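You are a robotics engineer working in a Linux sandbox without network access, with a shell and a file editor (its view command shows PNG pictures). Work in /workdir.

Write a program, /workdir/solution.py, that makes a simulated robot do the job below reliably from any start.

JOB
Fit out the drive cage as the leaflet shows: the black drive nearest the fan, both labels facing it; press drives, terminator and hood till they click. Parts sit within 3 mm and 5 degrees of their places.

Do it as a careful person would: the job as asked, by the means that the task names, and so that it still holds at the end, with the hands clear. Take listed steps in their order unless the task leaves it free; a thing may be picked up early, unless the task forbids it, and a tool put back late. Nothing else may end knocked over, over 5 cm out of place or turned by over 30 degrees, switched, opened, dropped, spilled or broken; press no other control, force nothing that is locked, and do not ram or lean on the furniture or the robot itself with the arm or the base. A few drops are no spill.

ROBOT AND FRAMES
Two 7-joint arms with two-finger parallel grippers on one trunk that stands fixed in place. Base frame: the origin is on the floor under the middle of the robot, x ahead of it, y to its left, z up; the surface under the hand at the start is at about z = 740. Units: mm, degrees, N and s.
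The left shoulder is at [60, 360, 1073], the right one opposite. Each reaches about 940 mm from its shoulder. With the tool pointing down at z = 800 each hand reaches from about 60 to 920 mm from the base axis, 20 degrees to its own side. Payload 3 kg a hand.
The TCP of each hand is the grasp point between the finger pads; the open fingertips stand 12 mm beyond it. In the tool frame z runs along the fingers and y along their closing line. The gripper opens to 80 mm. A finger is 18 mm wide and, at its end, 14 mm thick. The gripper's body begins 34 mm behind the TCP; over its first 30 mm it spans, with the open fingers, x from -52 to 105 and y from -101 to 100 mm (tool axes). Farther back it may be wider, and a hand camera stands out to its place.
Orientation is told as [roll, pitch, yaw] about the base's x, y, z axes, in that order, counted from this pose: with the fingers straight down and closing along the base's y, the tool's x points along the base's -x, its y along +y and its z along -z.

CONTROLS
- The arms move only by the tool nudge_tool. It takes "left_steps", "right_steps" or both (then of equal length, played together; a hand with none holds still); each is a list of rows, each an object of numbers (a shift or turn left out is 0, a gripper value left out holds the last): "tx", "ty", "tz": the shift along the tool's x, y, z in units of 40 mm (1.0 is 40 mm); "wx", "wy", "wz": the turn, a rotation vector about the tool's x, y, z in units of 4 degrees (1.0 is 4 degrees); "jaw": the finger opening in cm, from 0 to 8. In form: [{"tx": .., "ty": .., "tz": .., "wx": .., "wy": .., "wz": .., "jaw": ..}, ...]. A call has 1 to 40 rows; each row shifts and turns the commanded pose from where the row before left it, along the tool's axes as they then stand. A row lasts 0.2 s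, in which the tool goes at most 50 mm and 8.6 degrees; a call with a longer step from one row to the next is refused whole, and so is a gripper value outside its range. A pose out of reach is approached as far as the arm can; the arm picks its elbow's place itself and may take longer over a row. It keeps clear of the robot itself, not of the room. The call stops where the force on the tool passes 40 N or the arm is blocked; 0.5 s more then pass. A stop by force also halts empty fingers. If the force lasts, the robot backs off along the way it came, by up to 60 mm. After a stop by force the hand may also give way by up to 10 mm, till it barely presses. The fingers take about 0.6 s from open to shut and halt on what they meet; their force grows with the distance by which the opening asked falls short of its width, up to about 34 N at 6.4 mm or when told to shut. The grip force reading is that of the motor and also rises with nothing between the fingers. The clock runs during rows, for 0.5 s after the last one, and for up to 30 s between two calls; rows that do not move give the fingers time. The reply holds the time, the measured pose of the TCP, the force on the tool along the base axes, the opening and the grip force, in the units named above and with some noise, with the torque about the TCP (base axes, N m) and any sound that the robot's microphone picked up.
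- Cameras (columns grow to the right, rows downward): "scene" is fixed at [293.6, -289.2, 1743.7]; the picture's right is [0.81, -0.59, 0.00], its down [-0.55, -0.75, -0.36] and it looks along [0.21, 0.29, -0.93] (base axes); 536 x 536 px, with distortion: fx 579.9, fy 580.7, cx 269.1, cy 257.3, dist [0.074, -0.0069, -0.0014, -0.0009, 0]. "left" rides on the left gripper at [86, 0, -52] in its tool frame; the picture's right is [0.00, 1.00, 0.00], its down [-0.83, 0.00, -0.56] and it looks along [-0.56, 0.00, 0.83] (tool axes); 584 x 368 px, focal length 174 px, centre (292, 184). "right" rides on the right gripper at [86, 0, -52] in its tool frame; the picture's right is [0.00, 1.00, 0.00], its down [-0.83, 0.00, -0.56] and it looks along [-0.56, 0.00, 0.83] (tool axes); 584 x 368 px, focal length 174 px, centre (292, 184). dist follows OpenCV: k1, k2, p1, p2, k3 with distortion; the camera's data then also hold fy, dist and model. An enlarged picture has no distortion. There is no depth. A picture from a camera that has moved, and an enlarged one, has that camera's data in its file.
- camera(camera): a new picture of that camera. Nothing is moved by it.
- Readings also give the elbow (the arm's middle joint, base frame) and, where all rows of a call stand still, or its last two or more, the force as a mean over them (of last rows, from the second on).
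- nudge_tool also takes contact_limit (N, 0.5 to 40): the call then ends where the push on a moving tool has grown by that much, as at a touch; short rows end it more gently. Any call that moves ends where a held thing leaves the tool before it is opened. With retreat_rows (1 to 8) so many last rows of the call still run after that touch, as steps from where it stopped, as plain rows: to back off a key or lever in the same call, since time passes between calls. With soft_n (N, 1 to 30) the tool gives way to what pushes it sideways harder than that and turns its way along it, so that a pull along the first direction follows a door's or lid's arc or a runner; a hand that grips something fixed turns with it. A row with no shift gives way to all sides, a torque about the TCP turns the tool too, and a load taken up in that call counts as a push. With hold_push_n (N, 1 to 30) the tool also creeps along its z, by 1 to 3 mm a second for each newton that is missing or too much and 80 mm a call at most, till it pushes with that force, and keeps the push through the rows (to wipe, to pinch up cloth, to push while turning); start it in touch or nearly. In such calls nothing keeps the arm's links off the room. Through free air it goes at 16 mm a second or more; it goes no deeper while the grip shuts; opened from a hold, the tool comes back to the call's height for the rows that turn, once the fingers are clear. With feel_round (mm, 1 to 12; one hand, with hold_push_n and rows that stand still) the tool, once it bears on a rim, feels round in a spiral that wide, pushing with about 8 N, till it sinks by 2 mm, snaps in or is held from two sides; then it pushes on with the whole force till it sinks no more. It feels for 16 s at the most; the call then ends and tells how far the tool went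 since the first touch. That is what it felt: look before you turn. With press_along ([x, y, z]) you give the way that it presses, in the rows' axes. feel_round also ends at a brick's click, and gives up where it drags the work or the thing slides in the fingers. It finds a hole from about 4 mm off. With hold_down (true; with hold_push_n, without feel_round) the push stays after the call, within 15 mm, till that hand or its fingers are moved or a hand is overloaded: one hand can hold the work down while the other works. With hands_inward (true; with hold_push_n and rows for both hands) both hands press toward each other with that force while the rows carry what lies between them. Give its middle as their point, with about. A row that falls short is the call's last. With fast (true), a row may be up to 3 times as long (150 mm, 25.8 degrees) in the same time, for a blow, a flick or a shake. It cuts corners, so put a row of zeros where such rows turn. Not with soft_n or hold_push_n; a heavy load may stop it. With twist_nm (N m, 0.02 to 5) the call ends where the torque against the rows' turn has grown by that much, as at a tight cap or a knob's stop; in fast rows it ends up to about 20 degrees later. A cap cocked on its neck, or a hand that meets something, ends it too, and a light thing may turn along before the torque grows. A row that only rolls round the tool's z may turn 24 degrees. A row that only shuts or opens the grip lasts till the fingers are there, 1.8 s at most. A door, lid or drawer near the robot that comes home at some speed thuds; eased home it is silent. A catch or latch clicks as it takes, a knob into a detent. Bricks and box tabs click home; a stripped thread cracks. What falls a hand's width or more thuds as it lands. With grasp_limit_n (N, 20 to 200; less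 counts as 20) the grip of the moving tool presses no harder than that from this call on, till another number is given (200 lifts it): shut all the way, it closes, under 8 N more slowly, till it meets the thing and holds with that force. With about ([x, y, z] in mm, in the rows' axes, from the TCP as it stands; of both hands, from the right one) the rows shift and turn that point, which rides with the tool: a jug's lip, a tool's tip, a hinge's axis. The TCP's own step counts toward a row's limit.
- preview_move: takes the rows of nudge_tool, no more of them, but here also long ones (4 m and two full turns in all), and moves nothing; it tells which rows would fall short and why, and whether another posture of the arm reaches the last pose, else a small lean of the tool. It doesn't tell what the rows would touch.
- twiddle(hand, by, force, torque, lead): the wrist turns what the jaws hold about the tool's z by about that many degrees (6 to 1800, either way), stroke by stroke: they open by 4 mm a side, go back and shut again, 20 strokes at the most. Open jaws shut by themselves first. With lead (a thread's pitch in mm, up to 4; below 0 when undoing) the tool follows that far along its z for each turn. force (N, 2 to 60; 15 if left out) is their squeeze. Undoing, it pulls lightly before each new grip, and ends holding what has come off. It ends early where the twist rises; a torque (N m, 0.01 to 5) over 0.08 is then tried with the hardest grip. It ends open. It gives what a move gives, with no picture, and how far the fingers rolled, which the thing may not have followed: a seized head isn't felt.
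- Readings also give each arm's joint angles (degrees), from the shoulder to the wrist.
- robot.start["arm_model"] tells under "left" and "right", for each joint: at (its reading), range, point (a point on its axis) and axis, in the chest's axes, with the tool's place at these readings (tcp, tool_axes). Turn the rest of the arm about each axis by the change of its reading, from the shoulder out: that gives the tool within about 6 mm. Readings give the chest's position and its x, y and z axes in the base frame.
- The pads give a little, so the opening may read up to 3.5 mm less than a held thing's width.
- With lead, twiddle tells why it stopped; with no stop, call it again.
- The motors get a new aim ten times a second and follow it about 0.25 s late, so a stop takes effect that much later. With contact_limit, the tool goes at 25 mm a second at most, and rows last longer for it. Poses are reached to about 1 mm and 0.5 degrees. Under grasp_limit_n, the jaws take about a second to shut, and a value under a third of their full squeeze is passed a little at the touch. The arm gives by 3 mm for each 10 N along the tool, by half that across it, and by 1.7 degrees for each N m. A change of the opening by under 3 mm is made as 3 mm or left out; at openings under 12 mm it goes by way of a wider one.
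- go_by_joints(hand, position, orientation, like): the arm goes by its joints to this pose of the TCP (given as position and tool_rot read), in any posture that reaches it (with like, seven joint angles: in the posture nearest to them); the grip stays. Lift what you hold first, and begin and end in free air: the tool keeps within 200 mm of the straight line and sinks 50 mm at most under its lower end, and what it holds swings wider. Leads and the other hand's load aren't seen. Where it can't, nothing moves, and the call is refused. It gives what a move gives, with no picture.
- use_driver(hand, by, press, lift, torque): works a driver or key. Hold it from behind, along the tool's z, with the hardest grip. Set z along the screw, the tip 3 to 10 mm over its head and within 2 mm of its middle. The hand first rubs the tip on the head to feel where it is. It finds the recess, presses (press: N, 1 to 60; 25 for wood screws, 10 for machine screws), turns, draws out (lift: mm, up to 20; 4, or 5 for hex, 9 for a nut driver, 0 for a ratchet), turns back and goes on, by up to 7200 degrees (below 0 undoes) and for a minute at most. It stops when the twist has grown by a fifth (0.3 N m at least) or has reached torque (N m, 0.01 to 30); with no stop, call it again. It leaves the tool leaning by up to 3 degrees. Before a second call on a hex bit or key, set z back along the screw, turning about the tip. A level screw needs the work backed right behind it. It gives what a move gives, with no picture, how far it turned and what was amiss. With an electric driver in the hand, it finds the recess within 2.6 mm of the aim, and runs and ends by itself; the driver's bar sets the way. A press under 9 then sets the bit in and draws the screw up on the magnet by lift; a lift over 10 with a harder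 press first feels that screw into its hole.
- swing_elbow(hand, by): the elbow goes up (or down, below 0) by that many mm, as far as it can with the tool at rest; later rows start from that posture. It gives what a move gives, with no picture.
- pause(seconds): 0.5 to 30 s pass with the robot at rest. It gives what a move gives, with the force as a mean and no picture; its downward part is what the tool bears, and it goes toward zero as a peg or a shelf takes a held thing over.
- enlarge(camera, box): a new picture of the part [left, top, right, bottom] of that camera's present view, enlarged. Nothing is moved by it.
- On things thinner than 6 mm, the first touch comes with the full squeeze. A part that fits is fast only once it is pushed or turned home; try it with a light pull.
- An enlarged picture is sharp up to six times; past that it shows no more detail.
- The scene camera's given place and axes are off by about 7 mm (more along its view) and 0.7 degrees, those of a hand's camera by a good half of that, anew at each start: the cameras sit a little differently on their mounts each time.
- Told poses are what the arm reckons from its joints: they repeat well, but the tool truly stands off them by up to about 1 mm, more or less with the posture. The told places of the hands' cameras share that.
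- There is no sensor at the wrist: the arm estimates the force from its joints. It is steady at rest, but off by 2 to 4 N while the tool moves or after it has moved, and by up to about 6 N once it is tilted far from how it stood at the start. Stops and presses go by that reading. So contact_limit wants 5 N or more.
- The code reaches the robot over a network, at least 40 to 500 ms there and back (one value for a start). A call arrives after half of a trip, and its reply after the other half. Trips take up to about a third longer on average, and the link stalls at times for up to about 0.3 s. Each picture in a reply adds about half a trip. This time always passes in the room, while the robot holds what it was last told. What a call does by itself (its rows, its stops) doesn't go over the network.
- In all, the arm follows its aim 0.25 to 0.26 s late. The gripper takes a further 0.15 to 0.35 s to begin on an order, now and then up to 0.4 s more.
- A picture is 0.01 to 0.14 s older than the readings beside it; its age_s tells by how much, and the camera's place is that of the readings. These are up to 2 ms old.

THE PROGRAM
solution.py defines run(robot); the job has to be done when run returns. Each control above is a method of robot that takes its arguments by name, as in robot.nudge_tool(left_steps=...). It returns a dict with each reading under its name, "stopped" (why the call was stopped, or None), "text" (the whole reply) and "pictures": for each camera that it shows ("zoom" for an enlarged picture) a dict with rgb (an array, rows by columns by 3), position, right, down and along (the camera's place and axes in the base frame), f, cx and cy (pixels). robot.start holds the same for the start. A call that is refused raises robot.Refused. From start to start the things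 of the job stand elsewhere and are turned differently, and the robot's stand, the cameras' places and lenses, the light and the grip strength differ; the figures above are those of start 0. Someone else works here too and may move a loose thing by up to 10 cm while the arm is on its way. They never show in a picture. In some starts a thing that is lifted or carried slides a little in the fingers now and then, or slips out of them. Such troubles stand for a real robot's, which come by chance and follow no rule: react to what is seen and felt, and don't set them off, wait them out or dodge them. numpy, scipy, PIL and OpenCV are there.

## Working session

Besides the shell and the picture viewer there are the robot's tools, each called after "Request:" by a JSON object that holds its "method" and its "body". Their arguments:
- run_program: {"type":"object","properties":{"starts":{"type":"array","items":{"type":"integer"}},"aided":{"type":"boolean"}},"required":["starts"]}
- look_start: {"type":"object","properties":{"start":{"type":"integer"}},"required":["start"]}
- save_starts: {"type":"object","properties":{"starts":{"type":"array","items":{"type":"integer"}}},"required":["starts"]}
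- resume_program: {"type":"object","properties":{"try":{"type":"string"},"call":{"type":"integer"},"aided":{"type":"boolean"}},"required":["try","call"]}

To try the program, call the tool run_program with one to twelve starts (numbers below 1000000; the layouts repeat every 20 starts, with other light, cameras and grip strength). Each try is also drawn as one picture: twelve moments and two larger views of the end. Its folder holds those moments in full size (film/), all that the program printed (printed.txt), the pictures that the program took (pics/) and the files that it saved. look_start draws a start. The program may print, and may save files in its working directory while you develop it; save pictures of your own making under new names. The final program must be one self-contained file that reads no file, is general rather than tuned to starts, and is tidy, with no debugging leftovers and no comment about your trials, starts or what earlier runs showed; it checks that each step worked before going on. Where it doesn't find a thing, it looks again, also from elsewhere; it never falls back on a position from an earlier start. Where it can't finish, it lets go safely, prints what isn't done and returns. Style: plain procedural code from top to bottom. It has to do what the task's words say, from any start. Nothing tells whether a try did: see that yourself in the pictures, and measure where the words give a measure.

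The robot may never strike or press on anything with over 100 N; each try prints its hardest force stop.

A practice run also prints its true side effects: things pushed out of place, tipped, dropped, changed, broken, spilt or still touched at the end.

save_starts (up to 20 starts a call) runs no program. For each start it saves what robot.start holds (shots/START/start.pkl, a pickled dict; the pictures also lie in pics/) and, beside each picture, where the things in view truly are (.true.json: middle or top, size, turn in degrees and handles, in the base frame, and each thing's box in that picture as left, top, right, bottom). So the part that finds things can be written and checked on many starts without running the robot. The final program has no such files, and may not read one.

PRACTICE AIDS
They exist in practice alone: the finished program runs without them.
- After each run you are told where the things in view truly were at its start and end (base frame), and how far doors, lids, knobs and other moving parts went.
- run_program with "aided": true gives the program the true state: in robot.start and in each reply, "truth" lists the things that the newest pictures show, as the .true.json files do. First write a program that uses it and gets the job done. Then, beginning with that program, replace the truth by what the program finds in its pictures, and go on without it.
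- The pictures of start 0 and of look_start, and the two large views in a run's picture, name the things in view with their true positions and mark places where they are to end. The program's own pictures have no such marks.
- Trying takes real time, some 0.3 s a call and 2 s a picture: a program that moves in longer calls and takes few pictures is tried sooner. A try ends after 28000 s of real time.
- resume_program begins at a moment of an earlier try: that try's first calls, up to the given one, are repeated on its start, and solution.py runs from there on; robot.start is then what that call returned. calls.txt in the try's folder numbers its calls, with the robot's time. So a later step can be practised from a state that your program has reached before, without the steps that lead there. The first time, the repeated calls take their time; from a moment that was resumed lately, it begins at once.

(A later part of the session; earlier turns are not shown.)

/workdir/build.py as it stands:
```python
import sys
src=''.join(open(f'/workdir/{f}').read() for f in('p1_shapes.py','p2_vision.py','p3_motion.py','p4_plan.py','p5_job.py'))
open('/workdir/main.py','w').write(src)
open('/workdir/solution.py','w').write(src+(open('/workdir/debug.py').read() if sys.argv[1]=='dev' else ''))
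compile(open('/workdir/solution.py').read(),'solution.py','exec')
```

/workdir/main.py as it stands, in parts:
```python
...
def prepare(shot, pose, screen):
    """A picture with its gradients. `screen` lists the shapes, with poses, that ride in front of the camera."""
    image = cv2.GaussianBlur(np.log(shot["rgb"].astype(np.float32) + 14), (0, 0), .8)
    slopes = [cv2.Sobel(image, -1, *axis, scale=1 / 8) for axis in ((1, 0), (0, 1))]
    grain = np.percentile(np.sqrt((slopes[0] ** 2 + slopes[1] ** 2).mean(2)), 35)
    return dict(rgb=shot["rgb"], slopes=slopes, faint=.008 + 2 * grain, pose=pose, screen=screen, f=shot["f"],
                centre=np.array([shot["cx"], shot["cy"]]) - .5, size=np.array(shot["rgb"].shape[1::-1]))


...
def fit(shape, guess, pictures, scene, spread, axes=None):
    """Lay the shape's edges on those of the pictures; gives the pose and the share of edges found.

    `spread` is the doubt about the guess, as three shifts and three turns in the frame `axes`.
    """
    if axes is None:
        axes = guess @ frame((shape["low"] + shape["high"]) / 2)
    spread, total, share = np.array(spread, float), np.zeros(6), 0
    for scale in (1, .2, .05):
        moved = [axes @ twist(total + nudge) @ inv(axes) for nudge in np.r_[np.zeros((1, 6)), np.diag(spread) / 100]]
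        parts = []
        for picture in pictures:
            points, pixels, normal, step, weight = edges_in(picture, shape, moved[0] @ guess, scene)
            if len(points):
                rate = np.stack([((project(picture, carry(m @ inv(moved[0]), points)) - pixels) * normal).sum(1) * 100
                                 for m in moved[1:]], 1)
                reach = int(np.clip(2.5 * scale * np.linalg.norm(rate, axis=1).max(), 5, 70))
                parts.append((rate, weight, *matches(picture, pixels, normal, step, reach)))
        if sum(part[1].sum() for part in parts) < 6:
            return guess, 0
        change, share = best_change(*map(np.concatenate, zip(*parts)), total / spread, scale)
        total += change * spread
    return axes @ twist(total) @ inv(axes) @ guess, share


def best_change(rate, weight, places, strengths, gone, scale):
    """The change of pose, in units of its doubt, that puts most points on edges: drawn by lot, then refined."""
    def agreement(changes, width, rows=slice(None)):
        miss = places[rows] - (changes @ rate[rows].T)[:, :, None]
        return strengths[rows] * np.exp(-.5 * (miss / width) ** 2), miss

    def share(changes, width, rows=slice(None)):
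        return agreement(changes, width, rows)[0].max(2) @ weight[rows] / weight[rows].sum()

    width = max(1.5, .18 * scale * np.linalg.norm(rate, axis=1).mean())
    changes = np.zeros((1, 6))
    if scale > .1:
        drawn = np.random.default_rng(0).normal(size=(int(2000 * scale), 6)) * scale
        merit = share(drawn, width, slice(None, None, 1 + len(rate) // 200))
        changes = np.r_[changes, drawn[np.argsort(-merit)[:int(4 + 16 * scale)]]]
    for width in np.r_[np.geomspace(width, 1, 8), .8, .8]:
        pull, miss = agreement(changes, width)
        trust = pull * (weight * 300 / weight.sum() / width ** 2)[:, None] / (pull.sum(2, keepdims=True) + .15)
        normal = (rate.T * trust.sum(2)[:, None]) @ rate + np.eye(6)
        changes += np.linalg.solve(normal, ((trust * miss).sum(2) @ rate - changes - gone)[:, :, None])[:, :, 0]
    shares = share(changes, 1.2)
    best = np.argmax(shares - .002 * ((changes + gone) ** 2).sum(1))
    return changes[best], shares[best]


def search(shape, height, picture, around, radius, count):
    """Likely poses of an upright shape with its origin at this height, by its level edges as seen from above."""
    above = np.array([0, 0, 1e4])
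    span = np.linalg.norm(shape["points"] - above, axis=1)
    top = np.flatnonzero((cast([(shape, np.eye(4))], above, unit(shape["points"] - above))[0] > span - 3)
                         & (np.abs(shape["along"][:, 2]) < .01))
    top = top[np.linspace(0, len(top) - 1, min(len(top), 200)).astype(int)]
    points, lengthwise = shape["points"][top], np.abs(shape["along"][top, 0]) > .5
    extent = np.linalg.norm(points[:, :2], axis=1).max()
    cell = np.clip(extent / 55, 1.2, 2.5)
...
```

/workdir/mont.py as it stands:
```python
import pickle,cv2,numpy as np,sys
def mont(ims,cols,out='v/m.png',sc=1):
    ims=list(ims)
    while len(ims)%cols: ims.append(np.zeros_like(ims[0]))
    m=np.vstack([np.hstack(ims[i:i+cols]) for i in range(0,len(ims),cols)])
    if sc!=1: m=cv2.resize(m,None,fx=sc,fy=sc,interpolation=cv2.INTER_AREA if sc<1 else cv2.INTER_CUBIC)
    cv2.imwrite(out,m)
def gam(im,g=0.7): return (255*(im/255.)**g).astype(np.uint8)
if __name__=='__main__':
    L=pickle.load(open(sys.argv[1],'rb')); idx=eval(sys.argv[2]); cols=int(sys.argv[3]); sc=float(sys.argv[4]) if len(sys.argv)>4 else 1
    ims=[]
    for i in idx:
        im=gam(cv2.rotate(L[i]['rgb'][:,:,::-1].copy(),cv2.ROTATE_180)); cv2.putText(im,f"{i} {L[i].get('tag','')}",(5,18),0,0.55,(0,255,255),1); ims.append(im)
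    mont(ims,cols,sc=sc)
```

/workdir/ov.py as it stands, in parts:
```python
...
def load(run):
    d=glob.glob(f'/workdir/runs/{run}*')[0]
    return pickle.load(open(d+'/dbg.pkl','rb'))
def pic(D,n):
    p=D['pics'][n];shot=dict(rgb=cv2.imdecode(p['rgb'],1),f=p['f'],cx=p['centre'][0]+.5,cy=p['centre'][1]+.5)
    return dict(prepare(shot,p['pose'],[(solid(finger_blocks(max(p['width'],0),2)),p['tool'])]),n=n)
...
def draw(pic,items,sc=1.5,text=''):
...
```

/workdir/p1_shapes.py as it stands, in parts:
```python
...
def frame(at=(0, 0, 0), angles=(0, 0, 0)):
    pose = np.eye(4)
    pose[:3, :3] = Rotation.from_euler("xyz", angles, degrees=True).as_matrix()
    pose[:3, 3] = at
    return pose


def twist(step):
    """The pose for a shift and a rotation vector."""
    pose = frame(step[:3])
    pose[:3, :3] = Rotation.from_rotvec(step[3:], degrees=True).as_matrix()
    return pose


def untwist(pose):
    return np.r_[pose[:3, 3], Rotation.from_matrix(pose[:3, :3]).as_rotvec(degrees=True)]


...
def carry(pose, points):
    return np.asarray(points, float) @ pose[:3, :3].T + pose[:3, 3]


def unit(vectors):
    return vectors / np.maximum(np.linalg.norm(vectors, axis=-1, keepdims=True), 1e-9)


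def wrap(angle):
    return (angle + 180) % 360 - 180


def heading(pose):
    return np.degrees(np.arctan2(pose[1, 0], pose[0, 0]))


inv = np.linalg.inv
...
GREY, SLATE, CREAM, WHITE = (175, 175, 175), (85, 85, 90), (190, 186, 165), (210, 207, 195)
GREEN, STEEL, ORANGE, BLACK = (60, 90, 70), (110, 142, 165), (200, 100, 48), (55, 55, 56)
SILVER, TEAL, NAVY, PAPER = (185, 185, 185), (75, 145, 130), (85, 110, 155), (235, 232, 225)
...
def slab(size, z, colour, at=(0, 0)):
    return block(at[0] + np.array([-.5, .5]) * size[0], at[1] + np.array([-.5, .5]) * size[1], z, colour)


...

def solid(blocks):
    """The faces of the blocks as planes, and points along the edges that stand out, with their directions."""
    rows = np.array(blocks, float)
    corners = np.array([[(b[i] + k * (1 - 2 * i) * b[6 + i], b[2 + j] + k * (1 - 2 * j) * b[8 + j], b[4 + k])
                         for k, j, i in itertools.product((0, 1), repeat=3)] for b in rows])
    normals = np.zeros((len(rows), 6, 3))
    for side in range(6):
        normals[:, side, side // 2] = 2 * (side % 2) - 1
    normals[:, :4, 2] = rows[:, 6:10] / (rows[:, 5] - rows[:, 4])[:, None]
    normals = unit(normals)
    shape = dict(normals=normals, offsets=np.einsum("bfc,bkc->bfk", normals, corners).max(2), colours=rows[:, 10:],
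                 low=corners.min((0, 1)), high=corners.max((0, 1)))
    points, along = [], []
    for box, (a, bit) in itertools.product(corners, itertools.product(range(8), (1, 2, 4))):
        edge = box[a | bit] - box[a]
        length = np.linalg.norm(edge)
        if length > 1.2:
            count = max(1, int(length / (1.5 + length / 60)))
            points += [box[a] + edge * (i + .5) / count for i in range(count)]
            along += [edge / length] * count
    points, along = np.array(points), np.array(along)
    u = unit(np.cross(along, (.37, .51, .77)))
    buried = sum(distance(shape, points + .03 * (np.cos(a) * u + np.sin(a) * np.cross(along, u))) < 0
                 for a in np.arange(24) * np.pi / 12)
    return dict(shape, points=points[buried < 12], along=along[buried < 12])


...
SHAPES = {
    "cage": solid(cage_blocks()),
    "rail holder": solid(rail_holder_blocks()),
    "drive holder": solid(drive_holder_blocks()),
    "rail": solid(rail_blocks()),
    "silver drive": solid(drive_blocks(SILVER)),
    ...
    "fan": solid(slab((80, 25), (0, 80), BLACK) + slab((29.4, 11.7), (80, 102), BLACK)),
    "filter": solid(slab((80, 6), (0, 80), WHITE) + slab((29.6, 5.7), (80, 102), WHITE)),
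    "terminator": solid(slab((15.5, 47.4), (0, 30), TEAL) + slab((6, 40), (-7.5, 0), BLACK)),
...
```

View /workdir/v/m.png

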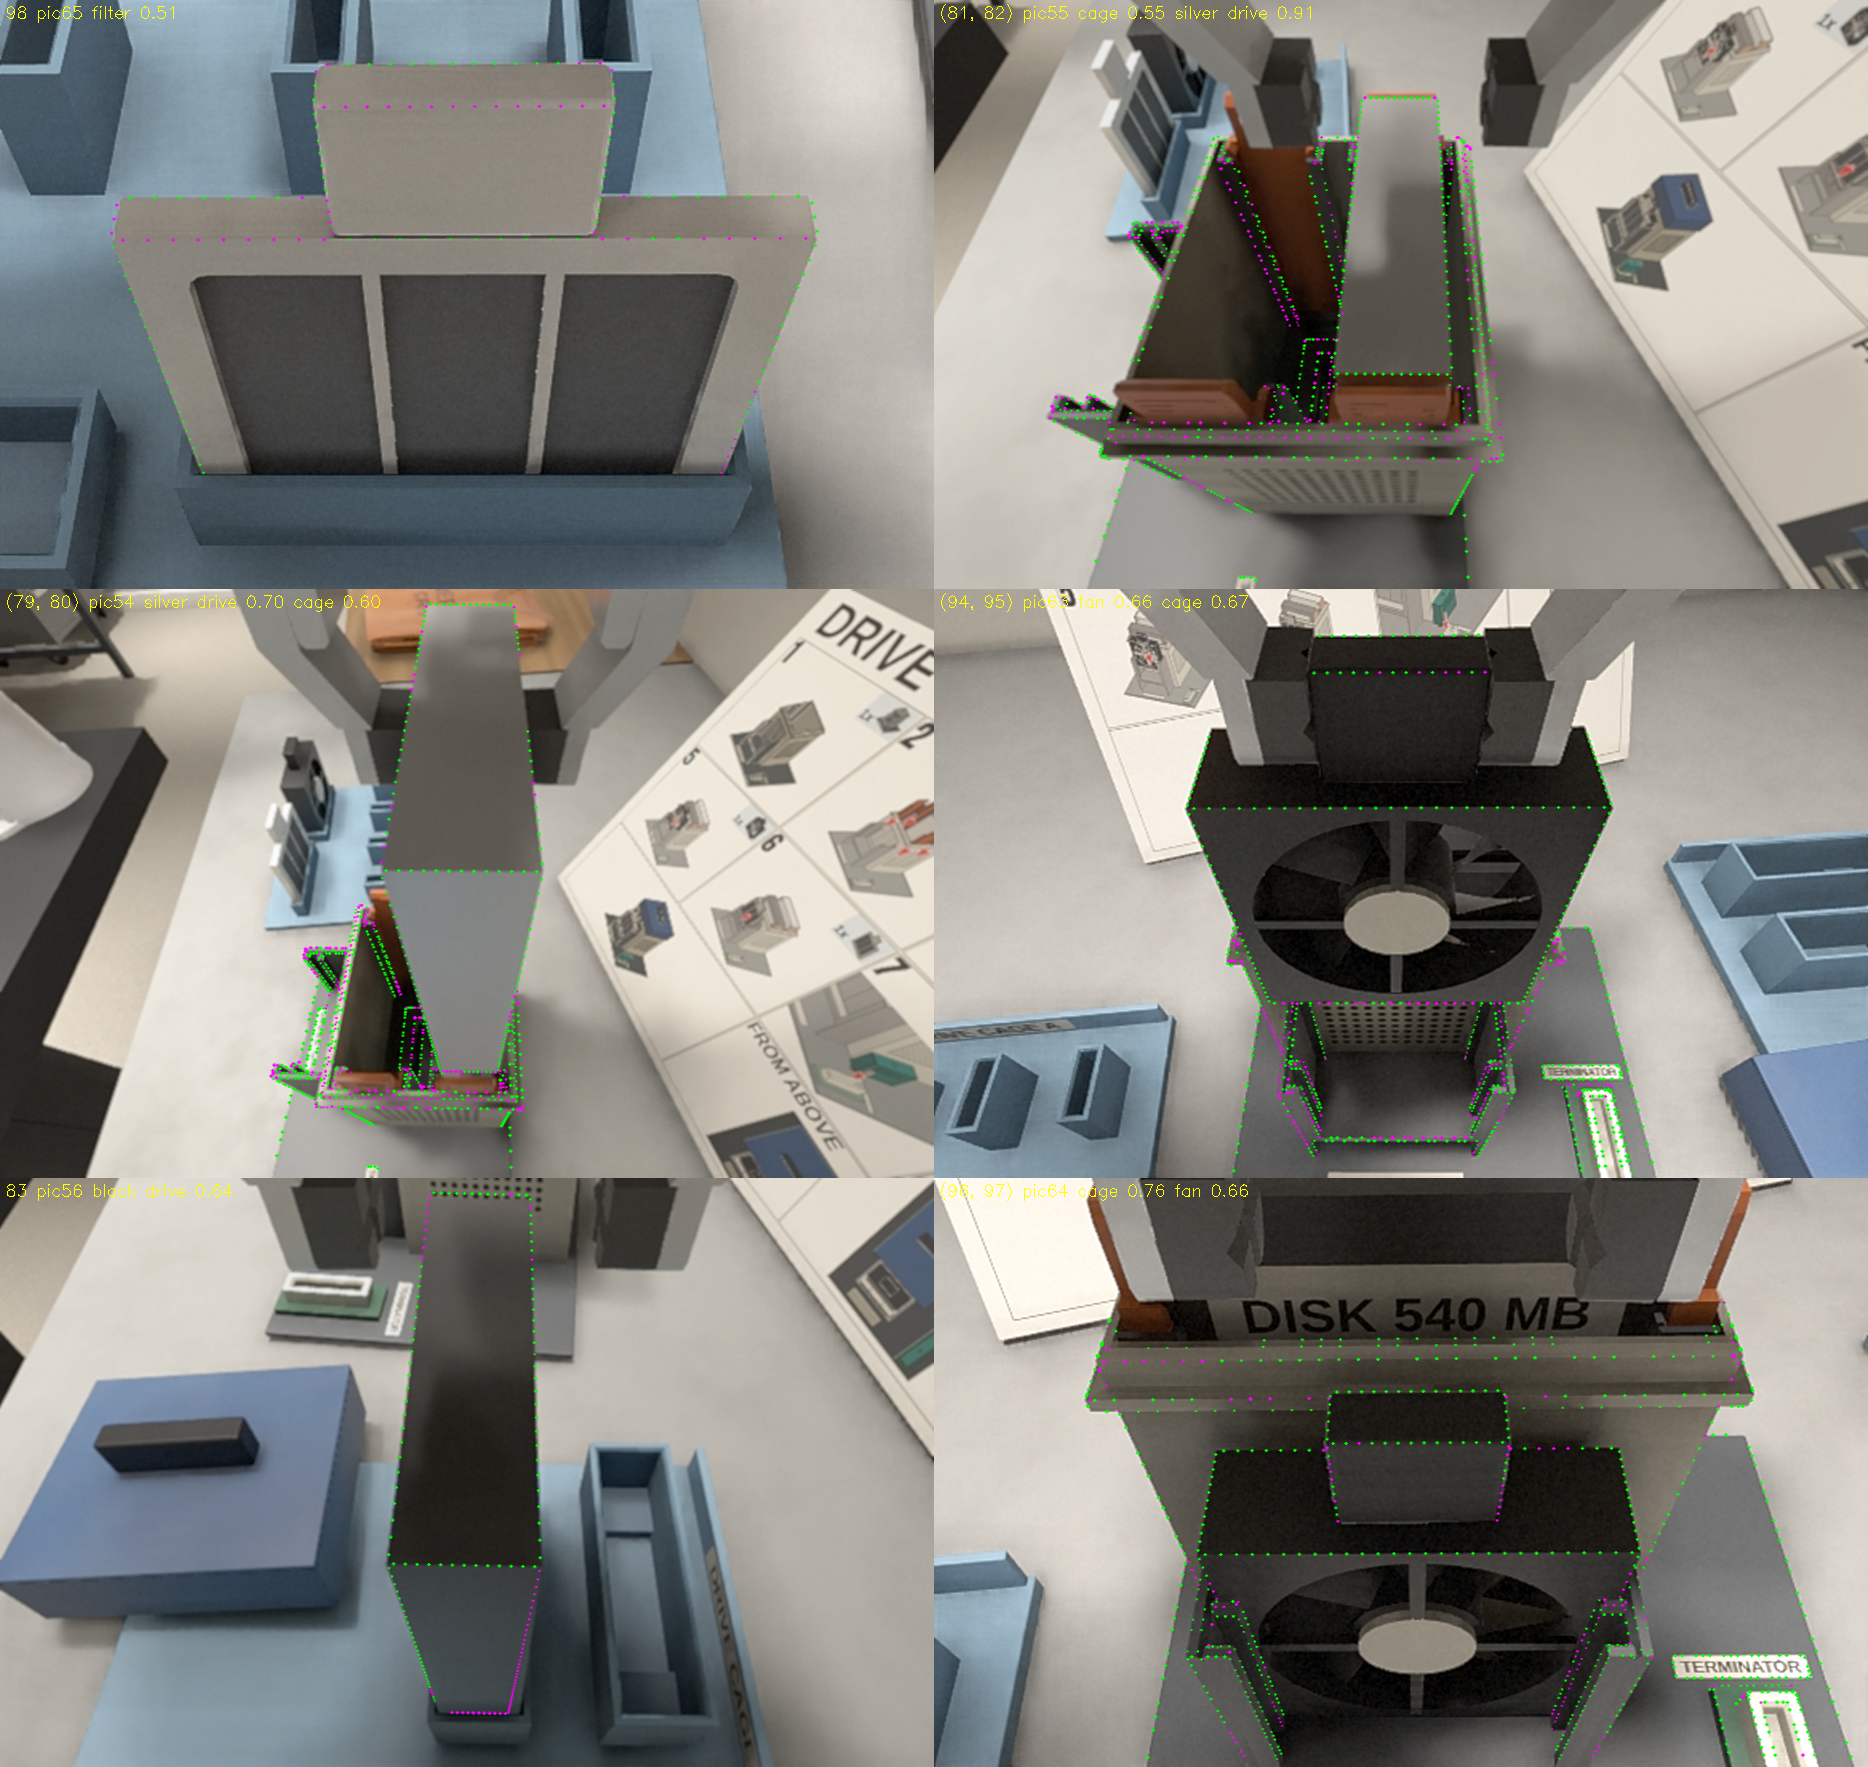

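```bash
cd /workdir && python3 mont.py runs/005_start17/views.pkl 'range(6)' 3
```

```text
(no output)
```

View /workdir/v/m.png

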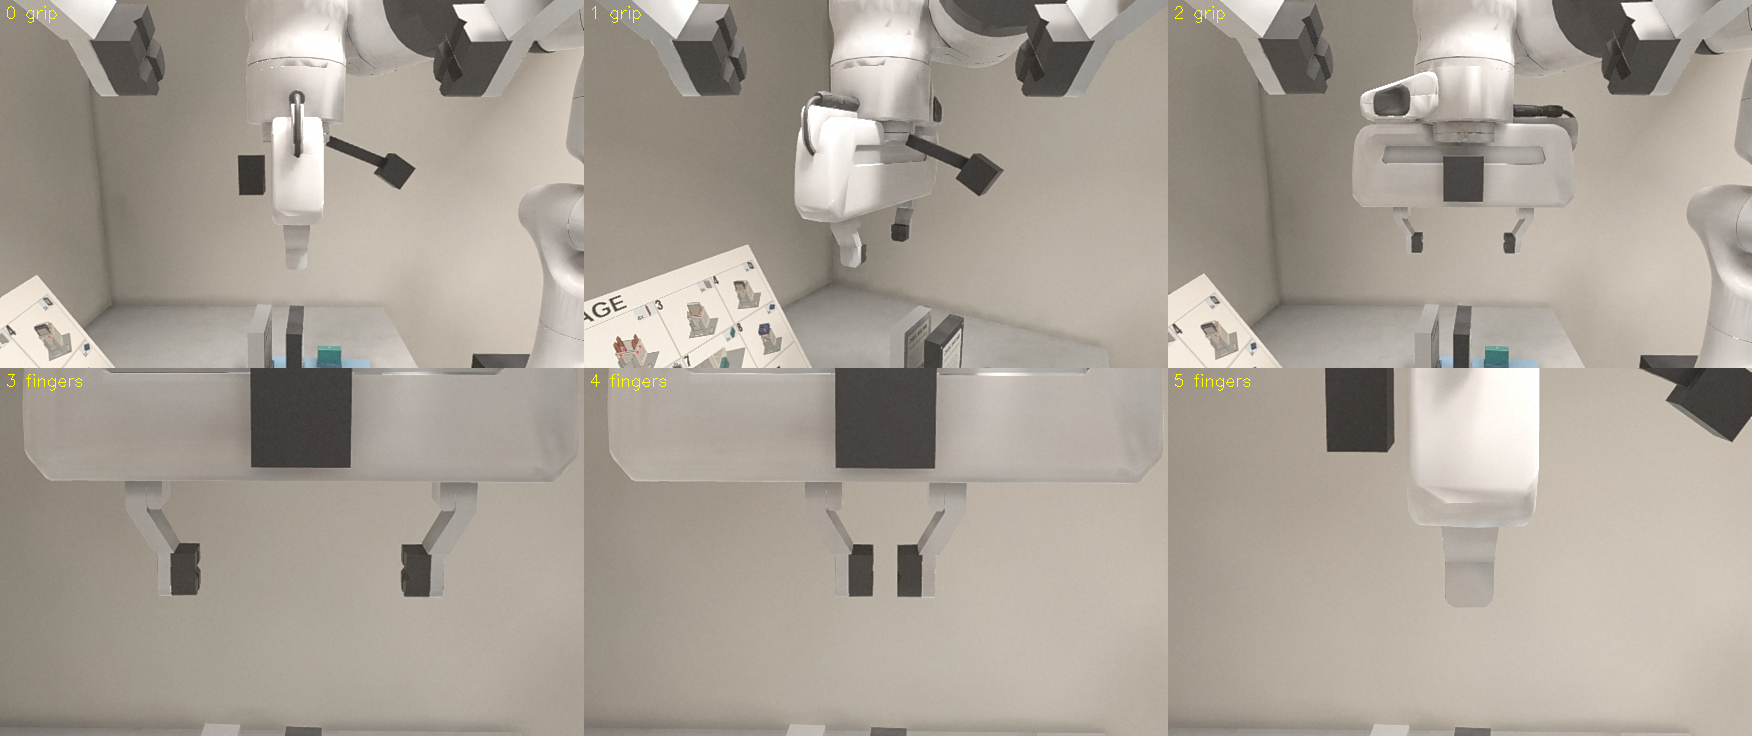

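```bash
cd /workdir && cat > p2_vision.py <<'EOF'


# --------------------------------------------------------------------------------------------- vision


def tint(colours):
    return np.log((colours[..., ::2] + 14) / (colours[..., 1:2] + 14))


def prepare(shot, pose, screen):
    """A picture with its gradients. `screen` lists the shapes, with poses, that ride in front of the camera."""
    image = cv2.GaussianBlur(shot["rgb"].astype(np.float32), (0, 0), .8)
    slopes = [cv2.Sobel(image, -1, *axis, scale=1 / 8) for axis in ((1, 0), (0, 1))]
    grain = np.percentile(np.sqrt((slopes[0] ** 2 + slopes[1] ** 2).mean(2)), 35)
    faint = .008 * cv2.GaussianBlur(image.mean(2), (0, 0), 2) + 1.7 * np.float32(grain) + .1
    return dict(rgb=shot["rgb"], slopes=slopes, faint=faint, tint=tint(image), pose=pose, screen=screen, f=shot["f"],
                centre=np.array([shot["cx"], shot["cy"]]) - .5, size=np.array(shot["rgb"].shape[1::-1]))


def project(picture, points):
    local = carry(inv(picture["pose"]), points)
    return picture["centre"] + picture["f"] * local[..., :2] / np.maximum(local[..., 2:], 1)


def sample(image, pixels):
    return cv2.remap(image, pixels.astype(np.float32), None, cv2.INTER_LINEAR, borderMode=cv2.BORDER_CONSTANT)


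def cast(scene, origin, rays):
    """How far each ray goes into the scene, and the colour and normal of the face that it meets."""
    depth, face = np.full(len(rays), np.inf), np.full((len(rays), 6), np.nan)
    for shape, pose in scene:
        middle = carry(pose, (shape["low"] + shape["high"]) / 2) - origin
        radius = np.linalg.norm(shape["high"] - shape["low"]) / 2
        near = np.flatnonzero(np.linalg.norm(np.cross(rays, middle), axis=1) < radius)
        normals = shape["normals"] @ pose[:3, :3].T
        gap = (shape["offsets"] + normals @ (pose[:3, 3] - origin)).astype(np.float32)
        slope = (normals @ rays[near].T + 1e-9).astype(np.float32)
        length = gap[:, :, None] / slope
        entries = np.where(slope < 0, length, 0)
        enter, leave = entries.max(1), np.where(slope < 0, np.inf, length).min(1)
        enter[(enter > leave) | (enter <= 0)] = np.inf
        hit = np.flatnonzero(enter.min(0) < depth[near])
        first = enter[:, hit].argmin(0)
        depth[near[hit]] = enter[first, hit]
        face[near[hit]] = np.c_[shape["colours"][first], normals[first, entries[first, :, hit].argmax(1)]]
    return depth, face


def edges_in(picture, shape, pose, scene):
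    """The edge points that should show: place, pixel, normal in the picture, the colours on both sides, weight."""
    eye, scene = picture["pose"][:3, 3], scene + picture["screen"] + [(shape, pose)]
    points, along = carry(pose, shape["points"]), shape["along"] @ pose[:3, :3].T
    pixels = project(picture, points)
    tangent = project(picture, points + along) - pixels
    span = np.linalg.norm(points - eye, axis=1)
    square = np.minimum(np.linalg.norm(tangent, axis=1) * span / picture["f"], 1)
    keep = np.flatnonzero((np.abs(pixels - picture["size"] / 2) < picture["size"] / 2 - 4).all(1) & (square > .1))
    keep = keep[np.linspace(0, len(keep) - 1, min(len(keep), 2200)).astype(int)]
    keep = keep[cast(scene, eye, unit(points[keep] - eye))[0] > span[keep] - .3]
    normal = unit(tangent[keep]) @ [[0, 1], [-1, 0]]
    beside = (pixels[keep] + np.multiply.outer((-2, -.3, .3, 2), normal)).reshape(-1, 2)
    rays = unit(np.c_[(beside - picture["centre"]) / picture["f"], np.ones(len(beside))]) @ picture["pose"][:3, :3].T
    faces = cast(scene, eye, rays)[1].reshape(4, len(keep), 6)
    change = (np.abs(np.diff(np.log(faces[..., :3] + 14), axis=0)).mean(2)
              + .2 * np.linalg.norm(np.diff(faces[..., 3:], axis=0), axis=2))
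    own, crowd = np.nan_to_num(change[1], nan=.5) + .03, np.nan_to_num(change[::2]).sum(0)
    weight = square[keep] * np.clip(own / .5, .3, 1) * own / (own + 2 * crowd)
    return points[keep], pixels[keep], normal, faces[::3, :, :3], weight


def matches(picture, pixels, normal, colours, reach):
    """The clearest fitting edges of the picture across each point: their offsets in pixels and their strengths."""
    offsets = np.arange(-reach, reach + 1.)
    tangent = normal @ [[0, 1], [-1, 0]]
    spots = pixels[:, None] + offsets[:, None] * normal[:, None]
    gx, gy = (sum(sample(s, spots + k * tangent[:, None]) for k in (-1.5, 0, 1.5)) / 3 for s in picture["slopes"])
    across, along = (gx * v[:, :1, None] + gy * v[:, 1:, None] for v in (normal, tangent))
    size = np.sqrt((across ** 2).mean(2))
    clear = np.maximum(size - 1.5 * np.sqrt((along ** 2).mean(2)), 0) ** 2
    strength = clear / (clear + sample(picture["faint"], spots) ** 2 + 1e-6)
    step = np.nan_to_num((colours[1] - colours[0]) / (colours.mean((0, 2))[:, None] + 14))
    agree = (unit(across) * unit(step)[:, None]).sum(2)
    strength *= 1 - np.clip(np.linalg.norm(step, axis=1, keepdims=True) - .7, 0, .7) * np.clip(.3 - agree, 0, 1)
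    for side, wanted in zip((-2.5, 2.5), tint(colours)):
        miss = np.linalg.norm(sample(picture["tint"], spots + side * normal[:, None]) - wanted[:, None], axis=2)
        allowed = .3 + .3 * np.linalg.norm(wanted, axis=1, keepdims=True)
        strength *= .3 + .7 / (1 + np.nan_to_num(miss / allowed) ** 6)
    before, peak, after = size[:, :-2], size[:, 1:-1], size[:, 2:]
    strength = strength[:, 1:-1] * (peak > before) * (peak >= after)
    place = offsets[1:-1] + np.clip((after - before) / np.maximum(4 * peak - 2 * after - 2 * before, 1e-9), -.5, .5)
    best = np.argsort(-strength, axis=1)[:, :6]
    return np.take_along_axis(place, best, 1), np.take_along_axis(strength, best, 1)


def fit(shape, guess, pictures, scene, spread, axes=None):
    """Lay the shape's edges on those of the pictures; gives the pose and the share of edges found.

    `spread` is the doubt about the guess, as three shifts and three turns in the frame `axes`.
    """
    if axes is None:
        axes = guess @ frame((shape["low"] + shape["high"]) / 2)
    spread, total, share = np.array(spread, float), np.zeros(6), 0
    for scale in (1, .2, .05):
        moved = [axes @ twist(total + nudge) @ inv(axes) for nudge in np.r_[np.zeros((1, 6)), np.diag(spread) / 100]]
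        parts = []
        for picture in pictures:
            points, pixels, normal, colours, weight = edges_in(picture, shape, moved[0] @ guess, scene)
            if len(points):
                rate = np.stack([((project(picture, carry(m @ inv(moved[0]), points)) - pixels) * normal).sum(1) * 100
                                 for m in moved[1:]], 1)
                reach = int(np.clip(2.5 * scale * np.linalg.norm(rate, axis=1).max(), 7, 70))
                places, strengths = matches(picture, pixels, normal, colours, reach)
                grain = np.maximum(.3 * picture["f"] / np.linalg.norm(points - picture["pose"][:3, 3], axis=1), 1)
                parts.append((rate / grain[:, None], weight, places / grain[:, None], strengths))
        if sum(part[1].sum() for part in parts) < 6:
            return guess, 0
        change, share = best_change(*map(np.concatenate, zip(*parts)), total / spread, scale)
        total += change * spread
    return axes @ twist(total) @ inv(axes) @ guess, share


def best_change(rate, weight, places, strengths, gone, scale):
    """The change of pose, in units of its doubt, that puts most points on edges: drawn by lot, then refined."""
    def agreement(changes, width, rows=slice(None)):
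        miss = places[rows] - (changes @ rate[rows].T)[:, :, None]
        return strengths[rows] * np.exp(-.5 * (miss / width) ** 2), miss

    def share(changes, width, rows=slice(None)):
        return agreement(changes, width, rows)[0].max(2) @ weight[rows] / weight[rows].sum()

    # Points that alone pin down some direction count for more than those of a long edge.
    leverage = (rate @ inv((rate.T * weight) @ rate / weight.sum() + np.eye(6) / 20) * rate).sum(1)
    weight = weight * np.sqrt(leverage + .5)
    width = max(1.5, .18 * scale * np.linalg.norm(rate, axis=1).mean())
    changes = np.zeros((1, 6))
    if scale > .1:
        drawn = np.random.default_rng(0).normal(size=(int(2000 * scale), 6)) * scale
        merit = share(drawn, width, slice(None, None, 1 + len(rate) // 200))
        changes = np.r_[changes, drawn[np.argsort(-merit)[:int(4 + 16 * scale)]]]
    for width in np.r_[np.geomspace(width, 1, 8), .9, .9]:
        pull, miss = agreement(changes, width)
        trust = pull * (weight * 120 / weight.sum() / width ** 2)[:, None] / (pull.sum(2, keepdims=True) + .2)
        normal = (rate.T * trust.sum(2)[:, None]) @ rate + np.eye(6)
        changes += np.linalg.solve(normal, ((trust * miss).sum(2) @ rate - changes - gone)[:, :, None])[:, :, 0]
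    shares = share(changes, 1.2)
    best = np.argmax(shares - .003 * ((changes + gone) ** 2).sum(1))
    return changes[best], shares[best]


def search(shape, height, picture, around, radius, count):
    """Likely poses of an upright shape with its origin at this height, by its level edges as seen from above."""
    above = np.array([0, 0, 1e4])
    span = np.linalg.norm(shape["points"] - above, axis=1)
    top = np.flatnonzero((cast([(shape, np.eye(4))], above, unit(shape["points"] - above))[0] > span - 3)
                         & (np.abs(shape["along"][:, 2]) < .01))
    top = top[np.linspace(0, len(top) - 1, min(len(top), 200)).astype(int)]
    points, lengthwise = shape["points"][top], np.abs(shape["along"][top, 0]) > .5
    extent = np.linalg.norm(points[:, :2], axis=1).max()
    cell = np.clip(extent / 55, 1.2, 2.5)
    inner, rim = int(radius / cell), int(extent / cell) + 2
    grid = np.stack(np.meshgrid(*[np.arange(-inner - rim, inner + rim + 1) * cell] * 2), 2) + around[:2]
    levels = np.round(points[:, 2] / 3).astype(int)
    layers = {}
    for level in set(levels):
        spots = project(picture, np.dstack([grid, np.full(grid.shape[:2], height + 3. * level)]))
        gx, gy = (sample(s, spots) for s in picture["slopes"])
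        dx, dy = (gx * d[..., :1] + gy * d[..., 1:] for d in np.gradient(spots, axis=(1, 0)))
        turn, power = ((dx + 1j * dy) ** 2).sum(2), (gx ** 2 + gy ** 2).mean(2)
        clear = power / (power + 4 * sample(picture["faint"], spots) ** 2 + 1e-6)
        layers[level] = (clear * turn / (np.abs(turn) + 1e-12)).astype(np.complex64)
    found = []
    for yaw in np.arange(0, 360, 3):
        score, answers = np.zeros((2 * inner + 1,) * 2, np.float32), {}
        for level, layer in layers.items():
            aligned = (layer * np.complex64(np.exp(-2j * np.radians(yaw)))).real
            for flag in (False, True):
                answer = np.maximum(-aligned if flag else aligned, 0)
                answers[level, flag] = cv2.dilate(answer * answer * answer, np.ones((3, 3)))
        shifts = np.round(carry(frame(angles=(0, 0, yaw)), points)[:, :2] / cell).astype(int) + rim
        for (x, y), level, flag in zip(shifts, levels, lengthwise):
            score += answers[level, flag][y:y + len(score), x:x + len(score)]
        score = cv2.GaussianBlur(score, (0, 0), .8)
        for y, x in np.argwhere((score == cv2.dilate(score, np.ones((9, 9)))) & (score > .7 * score.max())):
            found.append((score[y, x], yaw, *grid[y + rim, x + rim]))
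    poses = []
    for _, yaw, x, y in sorted(found, reverse=True):
        if all(np.hypot(*(pose[:2, 3] - (x, y))) > 10 or abs(wrap(heading(pose) - yaw)) > 15 for pose in poses):
            poses.append(frame((x, y, height), (0, 0, yaw)))
        if len(poses) == count:
            break
    return poses
EOF
python3 - <<'EOF'
s=open('/workdir/p1_shapes.py').read()
s=s.replace("(60, 90, 70), (110, 142, 165), (200, 100, 48), (55, 55, 56)","(60, 85, 68), (105, 135, 155), (150, 78, 42), (50, 50, 51)")
s=s.replace('''    "filter": solid(slab((80, 6), (0, 80), WHITE) + slab((29.6, 5.7), (80, 102), WHITE)),''','''    "filter": solid(filter_blocks()),''')
s=s.replace('''def solid(blocks):''','''def filter_blocks():
    blocks = slab((80, 6), (0, 7), WHITE) + slab((80, 6), (73, 80), WHITE) + slab((29.6, 5.7), (80, 102), WHITE)
    for x, width in ((-36.5, 7), (-11, 2), (11, 2), (36.5, 7)):
        blocks += slab((width, 6), (7, 73), WHITE, (x, 0))
    return blocks + slab((66, 4), (7, 73), SLATE)


def solid(blocks):''')
open('/workdir/p1_shapes.py','w').write(s)
EOF
python3 build.py dev
cat > rp.py <<'EOF'
"""rp.py run indices [draw]: replay logged fits with the present code"""
from ov import *
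np.set_printoptions(precision=2,suppress=True,linewidth=200)
if __name__=='__main__':
  D=load(sys.argv[1]);ims=[]
  for i in eval(sys.argv[2]):
    F=D['fits'][i]
    if F['name']=='set': continue
    sh=SHAPES[F['name']];P=[pic(D,n) for n in F['pics']]
    pose,share=fit(sh,F['guess'],P,scene(F),F['spread'],F['axes'])
    ax=F['axes'] if F['axes'] is not None else F['guess']@frame((sh['low']+sh['high'])/2)
    d=lambda p:untwist(inv(ax)@p@inv(F['guess'])@ax)
    print(i,F['who'],F['name'],f"{F['share']:.2f}",d(F['pose']),f'-> {share:.2f}',d(pose))
    if len(sys.argv)>3: ims.append(draw(P[0],[(sh,pose,scene(F))],1.6,f'{i} {share:.2f}'))
  if ims: mont(ims,2)
EOF
python3 rp.py 009 '[9,10,20,21,22,26,27,29,30,31,33,35,37,39,43,45,76,77,79,80,81,82,83,84,85,92,94,95,97]'; python3 rp.py 009 '[98,33,83,81]' draw
```

```text
9 take_stock black drive 0.86 [-0.02 -1.45  0.21  0.2  -0.09  0.03] -> 0.88 [-0.1  -1.47  0.34  0.25 -0.02  0.05]
10 take_stock terminator 0.80 [-1.32 -0.94 -0.07 -0.87  4.04 -0.68] -> 0.73 [-1.36 -0.92  0.07 -0.5   3.5  -0.5 ]
20 take_stock rail 0.64 [ 0.14 -3.42 -0.41 -3.52 -0.53  1.44] -> 0.66 [-0.61  0.08  0.04  0.13  0.21  0.49]
21 take_stock rail 0.65 [-0.16 -0.59 -0.02 -0.73 -0.41 -0.89] -> 0.65 [-0.08 -0.08  0.02 -0.36 -0.43 -0.63]
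22 take_stock rail 0.79 [-0.55 -0.76 -1.02 -0.07  0.39 -0.86] -> 0.73 [-0.04 -0.19  0.08 -0.08  0.18 -0.14]
26 pick rail 0.73 [-1.    0.75  1.88  2.2   0.59 -1.19] -> 0.70 [-0.92  0.8   1.8   2.16  0.52 -1.23]
27 measure rail 0.68 [-1.38  0.07  1.33  0.06 -1.3  -0.05] -> 0.71 [-0.61  0.2   0.51  0.08 -1.53 -0.37]
29 measure rail 0.66 [ 0.04 -0.23  0.11  0.05  0.09  0.15] -> 0.65 [ 0.25 -0.23 -0.12  0.02 -0.02  0.14]
30 measure cage 0.69 [-0.   -0.1  -1.14 -0.16 -0.23  0.07] -> 0.61 [-0.09 -0.3  -0.63 -0.11 -0.13  0.09]
31 measure rail 0.63 [ 0.5   0.55 -0.69 -0.15 -0.19 -0.4 ] -> 0.68 [ 0.2   0.49 -0.48 -0.13 -0.19 -0.2 ]
33 measure rail 0.65 [ 0.15 -0.53  0.25 -0.12  2.12  0.26] -> 0.63 [ 0.11 -0.47  0.03  0.01  0.04 -0.03]
35 measure rail 0.63 [-0.6   0.2  -0.11  0.14 -2.09  0.  ] -> 0.64 [-0.51  0.21 -0.31  0.13 -2.16 -0.04]
37 measure rail 0.67 [ 0.48 -0.28  0.47 -0.13  2.29  0.26] -> 0.65 [ 0.7  -0.21 -0.01 -0.07  0.03 -0.1 ]
39 measure rail 0.63 [-0.5   0.1  -0.32  0.08 -2.17 -0.32] -> 0.64 [-0.46  0.06 -0.35  0.07 -2.24 -0.11]
43 measure rail 0.68 [ 0.83  0.37 -0.07 -0.32  2.08 -0.09] -> 0.63 [ 0.72  0.33 -0.16 -0.29  1.29  0.06]
45 measure rail 0.70 [-1.5   0.11  0.22  0.09 -1.89 -0.04] -> 0.72 [-0.99  0.15 -0.33  0.07 -2.06 -0.15]
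76 pick silver drive 0.81 [ 0.19 -1.49  0.7  -1.12  0.    0.12] -> 0.93 [ 0.27 -1.48  0.7  -1.14 -0.03  0.11]
77 measure silver drive 0.72 [-0.13 -1.52  0.31 -0.44 -0.07 -0.07] -> 0.81 [-0.17 -1.53  0.37 -0.24 -0.09 -0.07]
79 measure silver drive 0.70 [ 0.3   0.3  -0.14  0.1   0.    0.04] -> 0.78 [ 0.16  0.29  0.08  0.18 -0.    0.  ]
80 measure cage 0.60 [ 0.47 -0.02 -0.51 -0.04  0.03  0.09] -> 0.60 [ 0.59 -0.   -0.35  0.02  0.01  0.15]
81 check cage 0.55 [-0.19 -0.21 -0.86  0.08 -0.05  0.03] -> 0.56 [-0.15 -0.19 -0.6   0.07 -0.    0.04]
82 check silver drive 0.91 [ 2.07 -0.02  1.95 -0.01 -0.7  -0.05] -> 0.75 [ 0.86 -0.03  1.14 -0.   -0.25 -0.04]
83 pick black drive 0.64 [-3.84 -1.77 -0.24 -1.19  1.84 -0.25] -> 0.67 [-1.31 -0.31  1.04 -0.14  0.72 -0.16]
84 pick black drive 0.68 [ 3.12  1.18  0.01  1.13 -1.64  0.12] -> 0.71 [ 3.52  1.22  0.37  1.12 -1.77  0.11]
85 measure black drive 0.68 [ 0.11 -1.31 -0.84 -0.16  0.22 -0.1 ] -> 0.82 [ 0.23 -1.31 -0.97 -0.16  0.2  -0.11]
92 measure fan 0.77 [-0.74  0.1  -0.47  0.45  0.7  -0.11] -> 0.81 [-0.49  0.05 -0.65  0.35  0.6  -0.2 ]
94 measure fan 0.66 [ 0.47 -0.27 -0.12 -0.04 -1.05 -0.01] -> 0.74 [ 0.75 -0.24 -0.3  -0.01 -1.27 -0.02]
95 measure cage 0.67 [ 0.16 -0.45  0.67  0.06 -0.   -0.06] -> 0.68 [ 0.19 -0.38  0.52  0.03 -0.03 -0.03]
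97 check fan 0.66 [-0.1   0.02 -0.69 -0.17  0.02 -0.04] -> 0.77 [-0.09  0.04 -0.57  0.08  0.06 -0.01]
98 pick filter 0.51 [ 0.08  0.63  0.47  1.46 -0.26 -0.14] -> 0.81 [ 0.1   0.44  0.08  0.49 -0.31 -0.18]
33 measure rail 0.65 [ 0.15 -0.53  0.25 -0.12  2.12  0.26] -> 0.63 [ 0.11 -0.47  0.03  0.01  0.04 -0.03]
83 pick black drive 0.64 [-3.84 -1.77 -0.24 -1.19  1.84 -0.25] -> 0.67 [-1.31 -0.31  1.04 -0.14  0.72 -0.16]
81 check cage 0.55 [-0.19 -0.21 -0.86  0.08 -0.05  0.03] -> 0.56 [-0.15 -0.19 -0.6   0.07 -0.    0.04]
```

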